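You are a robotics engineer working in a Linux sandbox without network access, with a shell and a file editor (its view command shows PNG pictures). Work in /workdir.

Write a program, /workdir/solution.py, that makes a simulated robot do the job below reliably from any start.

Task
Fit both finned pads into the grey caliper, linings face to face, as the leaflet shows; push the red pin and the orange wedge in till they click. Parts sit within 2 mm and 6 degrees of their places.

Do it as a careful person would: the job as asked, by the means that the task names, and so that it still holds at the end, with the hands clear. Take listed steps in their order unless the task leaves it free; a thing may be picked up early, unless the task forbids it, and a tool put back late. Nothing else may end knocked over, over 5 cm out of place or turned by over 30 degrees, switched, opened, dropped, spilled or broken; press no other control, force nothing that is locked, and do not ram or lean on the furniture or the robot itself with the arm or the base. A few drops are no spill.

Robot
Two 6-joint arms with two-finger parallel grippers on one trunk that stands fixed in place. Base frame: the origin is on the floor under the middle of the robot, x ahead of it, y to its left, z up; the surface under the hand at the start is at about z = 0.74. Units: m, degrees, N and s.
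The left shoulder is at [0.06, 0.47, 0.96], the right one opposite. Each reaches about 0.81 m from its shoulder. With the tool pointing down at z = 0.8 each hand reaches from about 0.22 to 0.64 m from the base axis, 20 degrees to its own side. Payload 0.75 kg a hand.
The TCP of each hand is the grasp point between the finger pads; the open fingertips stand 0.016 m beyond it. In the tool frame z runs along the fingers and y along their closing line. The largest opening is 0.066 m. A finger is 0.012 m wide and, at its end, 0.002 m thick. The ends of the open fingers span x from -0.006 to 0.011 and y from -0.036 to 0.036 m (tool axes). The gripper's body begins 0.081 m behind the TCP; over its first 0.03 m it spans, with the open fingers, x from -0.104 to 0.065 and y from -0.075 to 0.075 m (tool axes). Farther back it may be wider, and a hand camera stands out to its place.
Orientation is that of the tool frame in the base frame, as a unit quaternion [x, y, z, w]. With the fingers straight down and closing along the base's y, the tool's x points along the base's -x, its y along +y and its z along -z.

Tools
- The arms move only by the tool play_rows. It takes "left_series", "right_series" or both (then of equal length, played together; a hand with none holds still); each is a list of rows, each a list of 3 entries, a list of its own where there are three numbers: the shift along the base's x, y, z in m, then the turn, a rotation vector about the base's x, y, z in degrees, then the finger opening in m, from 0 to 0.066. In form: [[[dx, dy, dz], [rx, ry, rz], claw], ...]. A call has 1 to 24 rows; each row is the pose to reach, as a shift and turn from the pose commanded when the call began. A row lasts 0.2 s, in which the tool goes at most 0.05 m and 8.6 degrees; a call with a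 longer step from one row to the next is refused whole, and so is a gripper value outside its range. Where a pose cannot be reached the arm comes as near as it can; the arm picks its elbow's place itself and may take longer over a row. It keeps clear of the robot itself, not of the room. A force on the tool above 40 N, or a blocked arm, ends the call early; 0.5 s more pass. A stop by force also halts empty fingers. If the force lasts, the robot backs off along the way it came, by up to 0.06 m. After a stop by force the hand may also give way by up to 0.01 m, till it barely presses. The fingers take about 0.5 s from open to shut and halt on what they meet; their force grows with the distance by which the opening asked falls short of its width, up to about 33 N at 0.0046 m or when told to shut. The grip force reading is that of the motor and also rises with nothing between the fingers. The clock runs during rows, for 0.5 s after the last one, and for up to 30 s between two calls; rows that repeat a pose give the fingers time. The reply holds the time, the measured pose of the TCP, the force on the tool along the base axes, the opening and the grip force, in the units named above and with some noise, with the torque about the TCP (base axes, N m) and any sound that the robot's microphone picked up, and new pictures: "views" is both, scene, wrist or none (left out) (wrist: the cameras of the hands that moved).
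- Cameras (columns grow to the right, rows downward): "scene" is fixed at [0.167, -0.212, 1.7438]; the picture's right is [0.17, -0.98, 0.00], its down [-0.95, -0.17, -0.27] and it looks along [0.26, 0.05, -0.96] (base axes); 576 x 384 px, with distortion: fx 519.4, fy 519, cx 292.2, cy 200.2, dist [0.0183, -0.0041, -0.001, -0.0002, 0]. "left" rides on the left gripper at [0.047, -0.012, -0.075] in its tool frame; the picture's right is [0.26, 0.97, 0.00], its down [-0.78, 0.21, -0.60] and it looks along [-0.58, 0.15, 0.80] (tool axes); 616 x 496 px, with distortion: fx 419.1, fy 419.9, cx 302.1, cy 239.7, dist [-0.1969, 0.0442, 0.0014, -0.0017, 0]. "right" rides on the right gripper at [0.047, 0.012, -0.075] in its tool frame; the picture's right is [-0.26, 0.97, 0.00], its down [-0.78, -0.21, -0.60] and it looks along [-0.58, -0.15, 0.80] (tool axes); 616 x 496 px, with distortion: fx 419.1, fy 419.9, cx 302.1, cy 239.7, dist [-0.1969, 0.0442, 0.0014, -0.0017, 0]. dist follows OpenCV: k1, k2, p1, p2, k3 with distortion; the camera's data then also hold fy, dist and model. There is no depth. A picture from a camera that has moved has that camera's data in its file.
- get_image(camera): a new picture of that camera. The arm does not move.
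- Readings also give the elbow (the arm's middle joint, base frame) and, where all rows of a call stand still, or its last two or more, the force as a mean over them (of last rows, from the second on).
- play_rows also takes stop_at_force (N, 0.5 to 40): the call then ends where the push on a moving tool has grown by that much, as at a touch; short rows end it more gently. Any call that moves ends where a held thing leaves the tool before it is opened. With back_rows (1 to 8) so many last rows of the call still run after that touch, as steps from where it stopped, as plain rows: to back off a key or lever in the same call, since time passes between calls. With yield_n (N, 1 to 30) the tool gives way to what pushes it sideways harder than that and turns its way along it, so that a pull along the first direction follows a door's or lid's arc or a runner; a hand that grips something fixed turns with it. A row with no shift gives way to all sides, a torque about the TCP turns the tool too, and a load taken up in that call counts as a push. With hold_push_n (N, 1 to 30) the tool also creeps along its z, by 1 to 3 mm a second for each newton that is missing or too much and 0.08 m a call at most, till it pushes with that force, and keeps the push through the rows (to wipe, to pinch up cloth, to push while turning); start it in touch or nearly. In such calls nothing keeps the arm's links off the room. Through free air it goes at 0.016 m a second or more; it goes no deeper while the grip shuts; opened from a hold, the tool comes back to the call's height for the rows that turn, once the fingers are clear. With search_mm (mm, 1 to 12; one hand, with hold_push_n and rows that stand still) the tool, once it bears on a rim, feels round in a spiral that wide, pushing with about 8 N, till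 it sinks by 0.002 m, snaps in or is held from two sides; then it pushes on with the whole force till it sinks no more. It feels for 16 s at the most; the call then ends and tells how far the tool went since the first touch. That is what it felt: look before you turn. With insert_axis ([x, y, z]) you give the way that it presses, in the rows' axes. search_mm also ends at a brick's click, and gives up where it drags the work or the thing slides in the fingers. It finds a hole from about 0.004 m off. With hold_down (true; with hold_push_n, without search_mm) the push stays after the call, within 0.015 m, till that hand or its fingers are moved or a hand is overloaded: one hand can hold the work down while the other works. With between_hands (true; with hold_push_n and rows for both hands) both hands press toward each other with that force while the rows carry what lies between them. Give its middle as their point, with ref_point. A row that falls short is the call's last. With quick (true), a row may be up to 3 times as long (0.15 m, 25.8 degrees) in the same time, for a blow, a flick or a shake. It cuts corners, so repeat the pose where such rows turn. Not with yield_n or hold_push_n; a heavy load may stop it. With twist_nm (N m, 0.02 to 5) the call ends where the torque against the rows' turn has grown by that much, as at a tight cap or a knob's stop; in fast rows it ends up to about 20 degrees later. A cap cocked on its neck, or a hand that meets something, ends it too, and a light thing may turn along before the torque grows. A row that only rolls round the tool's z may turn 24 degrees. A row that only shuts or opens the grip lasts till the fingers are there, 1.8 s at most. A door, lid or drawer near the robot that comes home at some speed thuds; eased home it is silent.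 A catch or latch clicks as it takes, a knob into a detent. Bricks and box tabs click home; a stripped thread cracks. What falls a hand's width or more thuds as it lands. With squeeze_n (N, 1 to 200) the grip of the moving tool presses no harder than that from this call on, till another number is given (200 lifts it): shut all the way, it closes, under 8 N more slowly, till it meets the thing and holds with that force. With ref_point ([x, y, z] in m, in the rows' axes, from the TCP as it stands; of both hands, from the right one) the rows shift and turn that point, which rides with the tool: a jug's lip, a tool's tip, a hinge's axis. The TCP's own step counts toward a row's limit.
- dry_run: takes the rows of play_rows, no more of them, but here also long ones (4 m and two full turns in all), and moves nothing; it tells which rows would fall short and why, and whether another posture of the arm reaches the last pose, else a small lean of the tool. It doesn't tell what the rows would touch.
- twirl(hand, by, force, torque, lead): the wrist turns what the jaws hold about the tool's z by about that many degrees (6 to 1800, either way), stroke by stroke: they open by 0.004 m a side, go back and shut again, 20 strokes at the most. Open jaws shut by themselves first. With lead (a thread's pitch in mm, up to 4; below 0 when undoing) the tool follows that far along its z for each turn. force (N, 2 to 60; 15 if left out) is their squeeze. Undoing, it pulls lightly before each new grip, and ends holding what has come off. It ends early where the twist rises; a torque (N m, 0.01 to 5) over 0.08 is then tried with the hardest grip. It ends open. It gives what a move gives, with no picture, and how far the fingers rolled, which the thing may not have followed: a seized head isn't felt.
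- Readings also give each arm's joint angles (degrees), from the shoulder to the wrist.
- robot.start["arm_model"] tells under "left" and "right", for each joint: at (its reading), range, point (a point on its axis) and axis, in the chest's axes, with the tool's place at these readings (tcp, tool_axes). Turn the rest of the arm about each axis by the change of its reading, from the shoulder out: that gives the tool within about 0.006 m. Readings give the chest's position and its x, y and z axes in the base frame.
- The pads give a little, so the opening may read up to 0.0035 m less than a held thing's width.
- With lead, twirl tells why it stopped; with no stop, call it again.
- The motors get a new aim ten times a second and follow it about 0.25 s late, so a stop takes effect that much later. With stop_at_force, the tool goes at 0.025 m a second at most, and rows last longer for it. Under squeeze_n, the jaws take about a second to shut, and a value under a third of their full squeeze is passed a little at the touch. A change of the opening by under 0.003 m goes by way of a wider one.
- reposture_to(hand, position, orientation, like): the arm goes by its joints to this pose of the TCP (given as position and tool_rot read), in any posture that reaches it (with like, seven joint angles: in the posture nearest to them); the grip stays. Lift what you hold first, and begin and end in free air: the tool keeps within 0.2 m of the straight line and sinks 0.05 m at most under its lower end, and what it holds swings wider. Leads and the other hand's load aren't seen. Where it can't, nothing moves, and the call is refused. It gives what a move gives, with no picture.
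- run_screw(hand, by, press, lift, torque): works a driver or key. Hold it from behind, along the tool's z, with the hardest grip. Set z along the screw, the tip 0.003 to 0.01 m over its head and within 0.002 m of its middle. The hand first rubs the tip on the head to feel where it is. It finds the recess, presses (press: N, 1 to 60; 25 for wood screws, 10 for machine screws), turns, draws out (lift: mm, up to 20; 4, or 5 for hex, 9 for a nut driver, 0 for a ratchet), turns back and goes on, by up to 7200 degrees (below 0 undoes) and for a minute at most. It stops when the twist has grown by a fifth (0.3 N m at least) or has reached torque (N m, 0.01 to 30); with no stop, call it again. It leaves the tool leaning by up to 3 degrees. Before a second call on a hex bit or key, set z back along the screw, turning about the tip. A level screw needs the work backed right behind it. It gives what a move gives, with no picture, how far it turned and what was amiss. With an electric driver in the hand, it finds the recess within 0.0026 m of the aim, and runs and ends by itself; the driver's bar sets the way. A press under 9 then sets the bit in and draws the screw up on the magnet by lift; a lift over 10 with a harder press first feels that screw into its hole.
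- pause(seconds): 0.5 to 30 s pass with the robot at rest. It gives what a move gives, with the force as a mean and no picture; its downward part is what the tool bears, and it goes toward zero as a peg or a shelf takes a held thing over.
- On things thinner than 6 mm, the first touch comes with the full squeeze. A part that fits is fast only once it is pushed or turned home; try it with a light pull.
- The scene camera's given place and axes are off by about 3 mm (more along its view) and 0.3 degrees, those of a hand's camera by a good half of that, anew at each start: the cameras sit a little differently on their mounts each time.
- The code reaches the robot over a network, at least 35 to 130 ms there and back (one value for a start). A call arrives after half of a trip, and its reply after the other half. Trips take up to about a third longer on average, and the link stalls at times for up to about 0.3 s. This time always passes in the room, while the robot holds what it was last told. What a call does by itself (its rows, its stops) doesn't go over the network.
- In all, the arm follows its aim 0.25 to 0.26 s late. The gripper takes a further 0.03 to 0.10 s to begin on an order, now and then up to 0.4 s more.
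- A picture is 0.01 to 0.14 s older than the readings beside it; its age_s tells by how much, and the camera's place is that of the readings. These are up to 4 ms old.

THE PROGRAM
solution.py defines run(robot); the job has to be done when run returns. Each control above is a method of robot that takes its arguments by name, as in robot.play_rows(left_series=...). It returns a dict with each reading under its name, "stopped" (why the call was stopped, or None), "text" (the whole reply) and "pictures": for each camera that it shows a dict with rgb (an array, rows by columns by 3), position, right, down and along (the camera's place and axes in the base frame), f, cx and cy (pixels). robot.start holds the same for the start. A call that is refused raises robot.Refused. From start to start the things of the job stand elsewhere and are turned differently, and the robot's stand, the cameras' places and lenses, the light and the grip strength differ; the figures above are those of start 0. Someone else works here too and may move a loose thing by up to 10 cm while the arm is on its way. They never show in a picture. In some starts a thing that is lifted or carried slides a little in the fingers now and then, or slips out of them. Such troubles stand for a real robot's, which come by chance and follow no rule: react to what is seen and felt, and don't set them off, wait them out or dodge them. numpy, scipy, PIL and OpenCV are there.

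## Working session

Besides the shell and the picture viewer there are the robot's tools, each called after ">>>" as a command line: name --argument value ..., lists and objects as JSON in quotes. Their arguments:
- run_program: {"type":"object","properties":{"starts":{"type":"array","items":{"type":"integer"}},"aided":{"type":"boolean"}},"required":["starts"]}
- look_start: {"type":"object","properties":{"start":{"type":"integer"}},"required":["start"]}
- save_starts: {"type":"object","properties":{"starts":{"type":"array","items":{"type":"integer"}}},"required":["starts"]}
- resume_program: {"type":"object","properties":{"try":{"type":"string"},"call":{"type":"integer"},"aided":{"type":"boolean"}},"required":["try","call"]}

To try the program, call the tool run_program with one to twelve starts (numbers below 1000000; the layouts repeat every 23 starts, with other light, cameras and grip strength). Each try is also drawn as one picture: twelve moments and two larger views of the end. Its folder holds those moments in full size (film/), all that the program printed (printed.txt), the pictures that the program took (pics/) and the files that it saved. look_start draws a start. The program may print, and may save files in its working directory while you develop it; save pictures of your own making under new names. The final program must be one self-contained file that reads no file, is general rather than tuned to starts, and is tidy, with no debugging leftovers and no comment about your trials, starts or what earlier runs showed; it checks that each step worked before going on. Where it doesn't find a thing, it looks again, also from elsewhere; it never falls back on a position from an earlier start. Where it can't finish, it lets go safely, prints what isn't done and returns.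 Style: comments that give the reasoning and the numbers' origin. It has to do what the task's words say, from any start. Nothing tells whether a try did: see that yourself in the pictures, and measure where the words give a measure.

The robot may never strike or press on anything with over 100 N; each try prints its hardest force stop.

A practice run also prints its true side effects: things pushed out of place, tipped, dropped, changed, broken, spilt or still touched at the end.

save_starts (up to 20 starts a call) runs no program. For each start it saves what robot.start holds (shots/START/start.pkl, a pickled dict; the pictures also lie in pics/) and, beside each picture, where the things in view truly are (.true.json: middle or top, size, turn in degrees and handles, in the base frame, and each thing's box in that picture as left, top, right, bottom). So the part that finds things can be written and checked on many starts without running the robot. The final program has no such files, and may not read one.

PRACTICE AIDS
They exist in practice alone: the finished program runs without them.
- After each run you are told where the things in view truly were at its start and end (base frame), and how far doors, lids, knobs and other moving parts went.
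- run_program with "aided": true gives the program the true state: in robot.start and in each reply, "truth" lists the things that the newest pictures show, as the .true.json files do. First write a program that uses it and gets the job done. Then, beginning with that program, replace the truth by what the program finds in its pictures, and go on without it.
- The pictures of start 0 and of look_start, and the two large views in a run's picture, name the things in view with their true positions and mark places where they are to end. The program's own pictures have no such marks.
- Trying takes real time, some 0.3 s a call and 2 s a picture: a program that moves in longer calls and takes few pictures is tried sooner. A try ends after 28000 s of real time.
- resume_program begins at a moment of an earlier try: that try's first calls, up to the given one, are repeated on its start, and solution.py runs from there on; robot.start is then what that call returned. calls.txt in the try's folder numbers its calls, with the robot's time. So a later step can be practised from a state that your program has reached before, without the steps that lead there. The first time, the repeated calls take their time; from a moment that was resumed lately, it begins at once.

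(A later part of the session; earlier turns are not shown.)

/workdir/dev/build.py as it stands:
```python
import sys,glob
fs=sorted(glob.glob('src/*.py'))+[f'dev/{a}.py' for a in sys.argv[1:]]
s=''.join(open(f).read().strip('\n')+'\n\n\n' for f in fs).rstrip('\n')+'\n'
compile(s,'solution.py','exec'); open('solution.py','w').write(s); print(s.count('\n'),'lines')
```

```bash
cd /workdir && ls && python3 dev/build.py && md5sum solution.py && wc -l solution.py
```

```text
an4.py
crop.py
dev
keep
mont.py
pics
plot.py
runs
shots
solution.py
src
src_old1
start0
summ.py
v
2014 lines
cf15debf7068ccb9236010638b52edfc  solution.py
2014 solution.py
```

```bash
cd /workdir && cat src/70_hands.py
```

```text
# ---------------------------------------------------------------- taking and laying down

STAND_OFF = 40  # from so far back along the fingers the camera has a part in full view


def leaning(lean):
    """Tool axes that close along x and lean from straight down towards y, the camera uppermost."""
    return rx(-lean) @ rz(-90 if lean > 0 else 90) @ rx(180)


class Grip:
    """The tool's axes in a part's, round a point of the part that the tips pass by one of the depths.

    A skew about the tool's x helps to get at a part, but the fingers may then square it up."""

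    def __init__(self, point, width, axes, skew, depths, cost):
        self.point, self.width, self.depths, self.cost = np.array(point, float), width, depths, cost
        self.square, self.tool = (pose(axes @ rx(a), point) @ shift(depths[0] * Z - TIPS) for a in (0, skew))

    def at(self, depth):
        return self.tool @ shift((depth - self.depths[0]) * Z)


# A pad is fitted by the ends of its fins and the wedge by the edges of its tab: both then hang in
# the camera's sight between the fingers. The pin is held by its head. The cheapest leans are those
# at which the wrist is at ease over the caliper.
FITTING_GRIPS = {
    PAD: [Grip((0, -3.3, 33.2), 28, leaning(side * lean), skew, (2.6, 1.3, 0),
               ((lean - 60) / 30) ** 2 + abs(skew) / 4)
          for side in (1, -1) for lean in range(20, 101, 8) for skew in (0, 6, -6, 11, -11)],
    PIN: [Grip((0, 4, 0), 8, ry(roll) @ leaning(-lean) @ rz(180), 0, (1.5, 0.3, -0.8),
               ((lean - 38) / 15) ** 2 + (roll / 25) ** 2)
          for lean in range(10, 53, 7) for roll in (0, 15, -15, 30, -30)],
    WEDGE: [Grip((0, 0, 47), 27.6, leaning(side * lean), skew, (3, 1, -0.7),
                 ((lean - 45) / 20) ** 2 + abs(skew) / 5)
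            for side in (1, -1) for lean in range(10, 91, 8) for skew in (0, 6, -6, 11, -11, 16, -16)],
}

# Grips that only serve to get a part out of a tight spot: at any lean, with the camera on either
# side, and a pad also by the ends of its plate or from end to end.
LEANS = [(lean, skew, flip) for lean in range(-60, 61, 10) for skew in (0, 8, -8, 15, -15) for flip in (0, 180)]


def any_way(point, width, uprights, depths, cost):
    """Grips from all round each of the part's turns that stand for upright."""
    return [Grip(point, width, upright @ leaning(lean) @ rz(flip), skew, depths,
                 cost + (lean / 40) ** 2 + (skew * width / 250) ** 2 + abs(skew) / 15)
            for upright in uprights for lean, skew, flip in LEANS]


RESCUE_GRIPS = {
    PAD: any_way((0, -3.3, 33.2), 28, (rx(-76), rx(96)), (2.6, 1.3, 0), 0)
    + any_way((0, 0, 9), 36, (rx(-76), rx(96)), (3, 2, 1), 2)
    + any_way((0, -3.3, 20), 39.5, (rx(-76) @ rz(90), rx(96) @ rz(90)), (2.4, 1.7, 1), 2),
    PIN: any_way((0, 4.5, 0), 8, [np.eye(3)], (2, 0.6, -0.8), 0),
    WEDGE: any_way((0, 0, 47), 27.6, (rx(-90), rx(0), rx(90)), (3, 1, -0.7), 0),
}

# The tilts at which a part may be let go over the bench, and at which it then lies. Stood on its
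# edge, a pad topples from about 12 degrees on: so it can be turned over for the other arm.
WAYS_DOWN = {PAD: ((76, 76), (-96, -96), (-22, -96), (22, 76)), PIN: ((-3, -3),), WEDGE: ((88.5, 88.5), (-88.5, -88.5))}


class Hands(Search):
    """Takes the small parts and lays them down."""

    @staticmethod
    def reach_cost(arm, T, grip):
        """The strain of taking a part that lies at T."""
        cost = arm.cost(T @ grip.tool) if T[2] @ grip.tool[:, 2] < -0.3 else np.inf
        return cost if cost == np.inf else max(cost, arm.cost(T @ grip.tool @ shift(-STAND_OFF * Z)))

    def way_in(self, part, T, grip, spare=0.5):
        """The depth and opening at which the fingers best get round a part at T, and how tight that is."""
        bench, *rest = self.obstacles(part)

        def tightness(depth, opening):
            tool, room = T @ grip.at(depth), 5
            low = self.room(tool, opening, [bench], 0.5)
            if low < spare:
                return np.inf
            for back, width in ((0, opening), (0, grip.width), (8, opening), (22, opening), (STAND_OFF, opening)):
                room = self.room(tool @ shift(-back * Z), width, rest, room)
                if room < spare:
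                    return np.inf
            return 3 / max(room, 0.5) - 0.6 + 10 * (0.5 - min(room, low))

        return cheapest([((grip.depths[0] - depth) / 2.5 + (5.5 - play) / 2, depth, grip.width + 2 * play)
                         for depth in grip.depths for play in (5.5, 2.5)], tightness)

    def take(self, part, arm, grip):
        """Close in on a part, looking twice on the way, and grip it."""
        arm.opening = max(grip.width + 11, 45)
        self.travel(arm, arm.nearest(part.at @ grip.tool @ shift(-STAND_OFF * Z)))
        part.loosen((1, 1, 0.2), 1)
        for back in (12, 0):
            part.known = bool(self.watch(arm, part))
            if not part.known:
                raise Trouble(f"the {part.name} is no longer where it was")
            if back and any(board.lost for board in self.boards):
                raise Trouble("a board is no longer where it was")
            way, _ = self.way_in(part, part.at, grip, spare=0)
            if not way:
                raise Trouble(f"there is no room for the fingers at the {part.name}")
            depth, arm.opening = way
            arm.settle(part.at @ grip.at(depth - back), 1 + back / 8)
        arm.grip(0)
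        # The fingers centre it and square it up, but it may turn about their closing line.
        part.put(part.at, 0.8, (6 if part is self.pin else 3, 2, 2), arm, grip.point)
        part.grip = grip
        self.check_hold(arm)

    def check_hold(self, arm):
        """The fingers' pads give by up to 3.5 mm; any narrower, and they hold nothing."""
        part = self.load(arm)
        if part and not part.grip.width - 4.5 < arm.width < part.grip.width + 4:
            part.holder, part.known = None, False
            raise Trouble(f"the {arm.name} hand does not hold the {part.name}")

    def openness(self, part, spots):
        """How far spots on the bench are from all but this part, and how handy they are for both arms."""
        _, *rest = self.obstacles(part)
        points = np.c_[spots[:, :2], np.full(len(spots), BENCH + 3)]
        free = np.min([shape.distance(place(inv(at), points)) for shape, at in rest], axis=0)
        free[spots[:, 0] < self.caliper.at[0, 3] - 210] = 0  # within 45 mm of the bench's edge
        return free, 5 * np.minimum(free, 50) - np.hypot(spots[:, 0] - 300, 1.5 * spots[:, 1])

    def free_places(self, part, poses=None):
        """Its stances, or these poses, at spots on the bench before the robot that are clear of everything."""
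        spots = box(np.arange(self.caliper.at[0, 3] - 205, 500, 20), range(-240, 241, 20), [BENCH])
        (free, handy), chosen = self.openness(part, spots), []
        for k in np.argsort(-handy):
            if free[k] > 0.5 * part.shape.size + 10 and all(norm(spots[k] - other) > 35 for other in chosen):
                chosen.append(spots[k])
        poses = poses or part.stances[::len(part.stances) // 30]
        return [shift(spot) @ T for spot in chosen[:12] for T in poses]

    def drop(self, part, T, tool, width):
        """From how high above T the fingers, at this pose in the part's axes, can let it go."""
        obstacles = self.obstacles(part)
        for height in (0.5, 2, 3.5, 5):
            at = shift(height * Z) @ T @ tool
            if self.room(at, width + 8, obstacles[:1], 1) > 0.5:
                free = all(self.room(at @ shift(-back * Z), width + 8, obstacles[1:], 4) > 3 for back in (0, 30))
                return height if free else np.inf
        return np.inf

    def lay_down(self, arm, wish=None):
        """Lay what the hand holds on the bench, as near to the wished pose as its hold allows."""
        part = self.load(arm)
        self.watch(arm, part)
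        tool, lying = inv(part.unknown.value), self.free_places(part) + ([] if wish is None else [wish])
        wish = part.at if wish is None else wish
        # Where the hand can't turn it flat, it is stood on the bench as it hangs.
        for places in (lying, self.free_places(part, grounded(part.shape, [part.at[:3, :3]], range(0, 360, 30)))):
            best, _ = cheapest([(arm.cost(T @ tool) + norm(gap(T, wish)) / 10, T) for T in places],
                               lambda T: self.drop(part, T, tool, arm.width))
            if best:
                break
        else:
            raise Trouble(f"there is nowhere to lay the {part.name} down")
        goal = shift(self.drop(part, best[0], tool, arm.width) * Z) @ best[0] @ tool
        self.travel(arm, arm.nearest(shift(25 * Z) @ goal))
        self.check_hold(arm)
        arm.settle(shift(6 * Z) @ goal, 2)
        arm.glide(goal, 2, force=0 * Z)
        part.put(best[0], 2, 4)
        self.let_go(arm)

    def slides(self, part):
        """Steps by which a part can slide into the open: the cost, the step, and where the tips begin."""
        _, *rest = self.obstacles(part)
        steps = np.array([length * rz(way) @ X for length in (25, 60, 100) for way in range(0, 360, 15)])
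        rim = (place(part.at, part.shape.probes) - part.middle) * [1, 1, 0]

        def room(step):
            return min(apart(part.shape, shift(step) @ part.at, *other, 3) for other in rest)

        least = room(0 * X) - 1
        for step, free, handy in zip(steps, *self.openness(part, part.middle + steps)):
            if free > 0 and all(room(t * step) > least for t in np.linspace(0.1, 1, 10)):
                way, aside = unit(step), np.cross(Z, unit(step))
                # Pushed off its middle it mostly turns, which may also be enough.
                for share in (0, 0.7, -0.7):
                    off = share * np.abs(rim @ aside).max()
                    met = rim[np.abs(rim @ aside - off) < 7]
                    yield 0.5 + 6 * abs(share) - handy / 40, step, ((met @ way).min(initial=20) - 7) * way + off * aside
                # The tips also catch in the groove between a pad's lining and its fins.
                if part in self.pads and abs(part.at[:3, 2] @ way) > 0.7:
                    yield -handy / 40, step, 0 * way

    def plan_slide(self, parts):
        """The part to slide, the arm, the tool's pose at the beginning and its step."""
        options = []
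        turns = [rz(yaw) @ leaning(lean) @ rz(roll)
                 for yaw in range(0, 360, 8) for lean in (15, 32, 45, 62) for roll in range(0, 360, 45)]
        for part in parts:
            slides = list(self.slides(part))
            for arm, R in itertools.product(self.arms, turns):
                T = pose(R, part.middle + 3 * Z) @ shift(-TIPS)
                cost = arm.cost(T) + angle(R[:, 2], -Z) / 30
                if cost < np.inf and self.room(T, 0, [self.bench], 1) > 0:
                    options += [(cost + more, part, arm, shift(start) @ T, step + 7 * unit(step))
                                for more, step, start in slides]

        def hindrance(part, arm, T, step):
            tools, rest = [shift(t * step) @ T for t in np.linspace(0, 1, 8)], self.obstacles(part)[1:]
            cost = arm.cost(tools[0]) + arm.cost(tools[-1])
            return cost if cost < np.inf and all(self.room(at, 0, rest, 3) > 2 for at in tools) else np.inf

        return cheapest(options, hindrance)[0]

    def slide(self, parts):
        """Sweep a part that no grip gets round over the bench, with the shut fingertips."""
        plan = self.plan_slide([part for part in parts if part.middle[2] < BENCH + 22])
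        if not plan:
            raise Trouble(f"no hand can take the {parts[0].name} as it lies")
        part, arm, T, step = plan
        arm.opening = 0
        self.travel(arm, arm.nearest(shift(25 * Z) @ T))
        for _ in range(4):
            T = shift(-self.room(T, 0, self.obstacles(), 5) * Z) @ T
        arm.settle(shift(4 * Z) @ T, 1.5)
        arm.glide(T, 2, -3 * Z)
        arm.failed.append(arm.q)  # should it take another sweep, that one is to differ
        part.put(shift(0.75 * step) @ part.at, 10, 15)  # it lags behind the tips
        arm.glide(shift(step) @ T, 4, -3 * Z)
        self.let_go(arm)

    @staticmethod
    def let_go(arm):
        """Open by 4 mm a side and draw the fingers back along themselves."""
        arm.grip(min(arm.width + 9, WIDE))
        arm.follow(arm.line(arm.at @ shift(-30 * Z), 5, arm.nearest), force=0 * Z)
```

```bash
cd /workdir && cat src/80_job.py
```

```text
# ---------------------------------------------------------------- the job


class Seat:
    """Where a part belongs, in the caliper's axes, and how it gets there."""

    def __init__(self, name, parts, point, turns, way, mouth, releases):
        self.name, self.parts, self.point, self.way = name, parts, np.array(point, float), way
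        self.turns = turns  # the turns in which the part may sit there
        self.mouth = mouth  # how far short of its seat the part first meets the caliper
        self.releases = releases  # how far short of it the fingers may let go; plans keep the last in reserve
        self.shape = parts[0].shape
        self.part = None  # the part that is known to sit there
        self.tried = False  # whether a part has been brought there, and so may have fallen in
        self.presses = 0  # how often the part in it has been pressed; after two it has to come out
        self.views = []  # the last pictures that showed nothing there
        along = self.shape.corners @ way
        self.nose = along.max() * way
        self.tail = self.shape.corners[along < along.min() + 0.01].mean(0)

    def at(self, R, short=0):
        return pose(R, self.point - short * self.way)


class Planner(Hands):
    """Chooses the part, arm and grip for a seat."""

    def seat_cost(self, arm, seat, R, tool):
        """The strain of bringing a part, held with the tool at this pose in its axes, to its seat."""
        tools = [self.caliper.at @ seat.at(R, short) @ tool for short in (seat.mouth + 12, seat.releases[0])]
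        # Strain counts for more here than elsewhere: a stretched arm lands up to 4 mm astray.
        return 2.5 * max(arm.cost(T) for T in tools) + 2 * tools[0][2, 1] ** 2

    def best_turn(self, arm, seat, tool):
        return min(((self.seat_cost(arm, seat, R, tool), R) for R in seat.turns), key=lambda option: option[0])

    def release(self, part, seat, R, tool, width):
        """How far short of the seat the fingers have to let go."""
        obstacles = self.obstacles(part)
        for short in seat.releases:
            T = self.caliper.at @ seat.at(R, short) @ tool
            if all(self.room(T, opening, obstacles, 2) > 0.7 for opening in (width, width + 8)):
                return short
        return np.inf

    def plan(self, parts, seat):
        """Which part to take, with which arm and grip, and where to put it down first, if anywhere."""
        fitting = [(grip.cost + self.best_turn(arm, seat, grip.square)[0], arm, grip)
                   for arm in self.arms for grip in FITTING_GRIPS[seat.shape]]
        fitting = sorted((option for option in fitting if option[0] < np.inf), key=lambda option: option[0])

        @functools.cache
        def early(arm, grip):
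            _, R = self.best_turn(arm, seat, grip.square)
            short = max(self.release(parts[0], seat, R, tool, grip.width) for tool in (grip.square, grip.tool))
            return short / 10 if short < seat.releases[-1] else np.inf

        best, cost = cheapest([(cost + self.reach_cost(arm, part.at, grip), part, arm, grip, None)
                               for part in parts for cost, arm, grip in fitting],
                              lambda part, arm, grip, _: self.way_in(part, part.at, grip)[1] + early(arm, grip))
        least = cheapest(fitting, early)[1]
        for tilts, part in itertools.product(WAYS_DOWN[seat.shape], parts):
            # A second grip is a second chance to fumble, and toppling a third.
            fumble = 4 + 2 * (tilts[0] != tilts[1])
            if cost > least + fumble + 1:
                relay, more = self.plan_relay(part, tilts, fitting, early)
                if more + fumble < cost:
                    best, cost = [part, *relay[:3]], more + fumble
        return best

    def plan_relay(self, part, tilts, fitting, early):
        """The best arm, grip and pose to put a part down so that one of the fitting grips can then take it."""
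        def off_bench(tilt, height, tool, opening):
            T = self.caliper.at @ shift(height * Z) @ stances(part.shape, [tilt], [0])[0]
            return self.room(T @ tool, opening, [self.bench], 2) > 1

        def rescue(arm, grip):
            fits = off_bench(tilts[0], 5, grip.square, grip.width + 8)
            return self.way_in(part, part.at, grip)[1] if fits else np.inf

        @functools.cache
        def retakes(k):
            return [(cost + self.reach_cost(arm, lying[k], grip), arm, grip) for cost, arm, grip in steep]

        def detour(k):
            """Failing that, it can be put down once more; lying crosswise it is the easiest to get at."""
            return 12 + 4 * abs(lying[k][0, 2])

        def bound(k):
            return min([detour(k)] + [cost for cost, *_ in retakes(k)])

        @functools.cache
        def retake(k):
            _, cost = cheapest(retakes(k), lambda arm, grip: early(arm, grip) + self.way_in(part, lying[k], grip)[1])
            return min(cost, detour(k))

        def tightness(arm, grip, T, k):
            cost = self.drop(part, T, grip.square, grip.width) / 5
            return cost if cost == np.inf else cost + retake(k) - bound(k)

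        put, lying = (self.free_places(part, stances(part.shape, [tilt], range(0, 360, 20))) for tilt in tilts)
        steep = [(cost, arm, grip) for cost, arm, grip in fitting
                 if off_bench(tilts[1], 0, grip.at(grip.depths[-1]), grip.width + 5)][:10]
        rescues = [(grip.cost + self.reach_cost(arm, part.at, grip), arm, grip)
                   for grip in RESCUE_GRIPS[part.shape] for arm in self.arms]
        return cheapest([(cost + self.reach_cost(arm, T, grip) + bound(k), arm, grip, T, k)
                         for cost, arm, grip in itertools.islice(ranked(rescues, rescue), 10)
                         for k, T in enumerate(put)], tightness)


class Job(Planner):
    """Fits the parts in the leaflet's order."""

    def __init__(self, robot):
        super().__init__(robot)
        # The seats follow from the shapes: the pads' holes and the pin lie on the bushing's axis, and
        # the wedge's shoulders on the caliper's top. A pad falls home once its plate is in the pocket.
        drops, rolls = (4, 7, 10, 13, 16), [ry(a) for a in sorted(range(-60, 61, 12), key=abs)]
        self.seats = [Seat("first pad", self.pads, (0, -4.55, 75.2), [rz(0)], -Z, 26, drops),
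                      Seat("second pad", self.pads, (0, 4.55, 75.2), [rz(180)], -Z, 26, drops),
                      Seat("pin", [self.pin], (0, -31.9, 96.9), rolls, Y, 40, (0, 4, 20, 23)),
                      Seat("wedge", [self.wedge], (0, 0, 79.6), [rz(0), rz(180)], -Z, 35, (0, 3, 8, 11))]

    def offset(self, part, seat):
        """How far a part is short of its seat, how far its nose is off the way there, and its slant."""
        T = inv(self.caliper.at) @ part.at
        nose = place(T, seat.nose) - seat.point - seat.nose
        slant = max(angle(T[:3, :3] @ seat.way, seat.way), min(angle(T[:3, 1], R[:, 1]) for R in seat.turns))
        return -nose @ seat.way, norm(np.cross(nose, seat.way)), slant

    def entered(self, part, seat):
        """Whether it is 3 mm in or more; the other pocket, 9 mm aside, must not count."""
        short, aside, slant = self.offset(part, seat)
        return part.known and part in seat.parts and -5 < short < seat.mouth - 3 and aside < 3.5 and slant < 15

    def withdraw(self, arm, seat):
        """Free the held part from the caliper or from where it lies; the wedge's holder is 13 mm deep."""
        short, aside, _ = self.offset(self.load(arm), seat)
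        if aside < 15 and -20 < short < seat.mouth + 10:
            way = -self.caliper.at[:3, :3] @ seat.way
            self.shove(arm, shift((seat.mouth + 10 - short) * way) @ arm.at, way)
        else:
            arm.follow(arm.line(shift(28 * Z) @ arm.at, 4, arm.nearest), force=0 * Z)
        self.check_hold(arm)
        if self.entered(self.load(arm), seat):
            raise Trouble(f"the {seat.name} does not come out")

    def insert(self, arm, seat):
        """Bring the held part into its seat while the other hand watches from the side, and let go."""
        part = self.load(arm)

        def tool(short):
            return self.caliper.at @ seat.at(R, short) @ inv(part.unknown.value)

        def release():
            hold = inv(part.unknown.value)
            short = self.release(part, seat, R, hold, arm.width)
            if short + self.seat_cost(arm, seat, R, hold) == np.inf or norm(gap(hold, part.grip.tool)[3:]) > 25:
                self.errand = arm, arm.q
                raise Trouble(f"the {seat.name} has slid too far in the fingers")
            return short

        def loosen(mm):
            self.check_hold(arm)
            part.loosen((mm, mm / 4, mm), (3 * mm, mm, mm), part.grip.point)

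        self.watch(arm, part)
        _, R = self.best_turn(arm, seat, inv(part.unknown.value))
        release()
        seat.tried, seat.presses = True, 0
        self.sounds.clear()
        self.travel(arm, arm.nearest(tool(seat.mouth + 20)))
        loosen(1.5)
        self.watch(arm, part)
        # The hand's own camera can't tell how the part has swung about the fingers' closing line.
        # A pad shows best from its copper back.
        views, y = [], np.sign(seat.point[1]) if part in self.pads else -arm.side
        while not (views and self.watch(arm.other, part, views[-1])):
            if len(views) == 3:
                raise Trouble(f"the {seat.name} is not to be seen in the fingers")
            views.append(self.look_at(part, 185, [arm.other], views, [-1, 0.4 * y, 0.35], [arm.at, tool(0)]))
        # A move lands about as far astray as the pocket has play: try lightly, look, and aim anew.
        for _ in range(7):
            release()
            arm.settle(tool(seat.mouth + 6), 2)
            loosen(0.4)
            self.watch(arm, part)
            self.watch(arm.other, part)
            release()
            arm.settle(tool(seat.mouth + 3), 0.7 + np.abs(seat.way + 0.4 * X))
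            arm.glide(tool(seat.mouth - 6), 2, force=0 * Z)
            loosen(0.7)
            if self.watch(arm.other, part) and self.entered(part, seat):
                break
            self.withdraw(arm, seat)
            loosen(2)
            self.watch(arm.other, part)
        else:
            raise Trouble(f"the {seat.name} does not enter the caliper")
        self.shove(arm, tool(release() or -5), self.caliper.at[:3, :3] @ seat.way)
        part.put(self.caliper.at @ seat.at(R, max(self.offset(part, seat)[0], 0)), 0.3, 0.7, self.caliper)
        self.let_go(arm)

    def shove(self, arm, goal, way):
        """Work the tool along a way to a pose, pushing 3 N harder at each stall. Ends at a click.

        The arm is ten times stiffer along itself than across: merely aiming ahead would push
        aslant, and jam the pin in its bore."""
        force, steer, fast = 0, 0 * way, self.clicked()
        for _ in range(40):
            short = gap(goal, arm.at)[:3] @ way
            if short < 1.5 or force > 18 or self.clicked() > fast:
                break
            with contextlib.suppress(Stopped):
                arm.glide(shift(min(3.5 - short, 0) * way) @ goal, 1.5, force * way + steer)
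            self.check_hold(arm)
            miss = gap(goal, arm.at)[:3]
            gone = short - miss @ way
            force = max(force + 3 * (gone < min(short, 3.5) / 2) - 2 * (gone > 4), 0)
            # A blocked tool also strays from its line; up to 2 N for each mm bring it back.
            steer = 0.6 * steer + 0.8 * np.clip(miss - (miss @ way) * way, -1.5, 1.5) * (force > 0)
        arm.rest()

    def clicked(self):
        """Whether a catch has taken, and not let go again, since the present part was brought."""
        return bool(self.sounds) and self.sounds[-1] != "pop"

    def measure(self, part, seat):
        """Look from two sides whether a part is in its seat, and how deep."""
        if not part.known:
            part.put(self.caliper.at @ seat.at(seat.turns[0]), 1, 1)
        views, y = [], 1 if seat.point[1] > 0 else -1
        for side in ([-1, 0.4 * y, 0.35], [-0.4, y, 0.9]):
            views.append(self.look_at(part, 170, self.arms, seat.views, side))
            self.see(views[-1], self.caliper)

        def score(T):
            doubt = part.doubt(T, 0.7, play)
            return np.mean([Fit(view, part.shape, T, doubt, 3 * play, self.others(part)).score for view in views])

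        play = 2 if part in self.pads else 1  # degrees by which it rocks in its seat
        T = max((self.caliper.at @ seat.at(seat.turns[0], short) for short in range(0, seat.mouth, 2)), key=score)
        part.put(T, 0.4 + np.abs(seat.way), play, self.caliper)
        if score(T) < self.FAINT or not any([self.see(view, part) for view in views]):
            part.holder, part.known, seat.views = None, False, views
        return part.known

    def press(self, part, seat):
        """Push a part that sits proud home with the leading corner of the shut fingertips."""
        tail, way = seat.point + part.unknown.value[:3, :3] @ seat.tail, self.caliper.at[:3, :3] @ seat.way
        back = shift(-(self.offset(part, seat)[0] + 5) * way)
        options = []
        for arm, yaw, lean in itertools.product(self.arms, range(-60, 61, 20), (-50, -35, -20, 20, 35, 50)):
            axes = rz(yaw) @ leaning(lean)
            home = self.caliper.at @ pose(axes, tail) @ shift(-TIPS - 5 * np.sign(axes[:, 0] @ seat.way) * X)
            cost = max(arm.cost(T) for T in (home, back @ home))
            options.append((cost + angle(axes[:, 2], seat.way) / 30, arm, home))

        def hindrance(_, home):
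            rooms = self.room(home, 0, self.obstacles(part), 2), self.room(back @ home, 0, self.obstacles(), 5) - 3
            return 0 if min(rooms) > 0.7 else np.inf

        best, _ = cheapest(options, hindrance)
        if not best:
            raise Trouble(f"no hand can press the {seat.name} home")
        arm, home = best
        arm.opening = 0
        self.travel(arm, arm.nearest(back @ home @ shift(-25 * Z)))
        arm.settle(back @ home)
        self.shove(arm, shift(5 * way) @ home, way)
        arm.glide(shift(-8 * way) @ arm.at @ shift(-25 * Z), force=0 * Z)

    def find(self, seat):
        """The part that is in the seat, or else those that could go there, as close looks confirm them."""
        others = [other for other in self.seats if other is not seat]
        parts = [part for part in seat.parts if not any(self.entered(part, other) for other in others)]
        for part in sorted(parts, key=lambda part: not part.known):
            if self.entered(part, seat) or seat.tried and not part.known:
                if self.measure(part, seat):
                    return [part]
                break
        if not all(thing.known and not thing.lost for thing in parts + self.boards):
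            self.survey()
        parts = [part for part in parts if part.known and self.inspect(part)]
        if not parts:
            raise Trouble(f"the {seat.name} is not to be found")
        return parts

    def attempt(self, seat):
        """See how things stand, and take the next step towards filling a seat."""
        parts = self.find(seat)
        part = max(parts, key=lambda part: self.entered(part, seat))
        if self.entered(part, seat):
            # A catch that two hard presses can't make click, with the part in place, has taken unheard.
            if self.offset(part, seat)[0] < 1.5 and (seat.shape is PAD or self.clicked() or seat.presses > 1):
                seat.part = part
                return
            seat.presses += 1
            if seat.presses == 2 and part is self.pin:
                self.seats[0].part = self.seats[1].part = None  # a pad that sits proud would block it
            if seat.presses <= 2:
                return self.press(part, seat)
        plan = self.plan(parts, seat)
        if not plan:
            return self.slide(parts)
        part, arm, grip, stopover = plan
        self.take(part, arm, grip)
        self.withdraw(arm, seat)
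        if stopover is None:
            self.insert(arm, seat)
        else:
            self.lay_down(arm, stopover)

    def recover(self, seat):
        """Get both hands empty and clear of the work; a part that has entered its seat stays there."""
        for arm in sorted(self.arms, key=lambda arm: not self.load(arm)):
            for last in (False, False, True):
                with self.trying():
                    part = self.load(arm)
                    if part and (last or self.entered(part, seat) and seat.presses <= 2):
                        part.put(part.at, 2, 4)
                        self.let_go(arm)
                    elif part:
                        self.withdraw(arm, seat)
                        self.lay_down(arm)
                    elif self.room(arm.at, arm.width, self.obstacles(), 12) < 12:
                        self.let_go(arm)
                    break

    def work(self):
        """Fill the seats in order; a plain job takes ten attempts, which leaves thirty for troubles."""
        for arm in sorted(self.arms, key=lambda arm: -arm.side * arm.at[1, 3]):
            arm.assign(arm.parked)
        for _ in range(40):
            seat = next((seat for seat in self.seats if not seat.part), None)
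            if not seat:
                break
            with self.trying():
                self.attempt(seat)
            self.recover(seat)
        for arm in self.arms:
            with self.trying():
                self.travel(arm, arm.parked)


def run(robot):
    """Do the job, and say what is left undone."""
    job = Job(robot)
    job.work()
    missing = [seat.name for seat in job.seats if not seat.part]
    print(f"Not fitted: {', '.join(missing)}." if missing else "Both pads, the pin and the wedge are fitted.")
```

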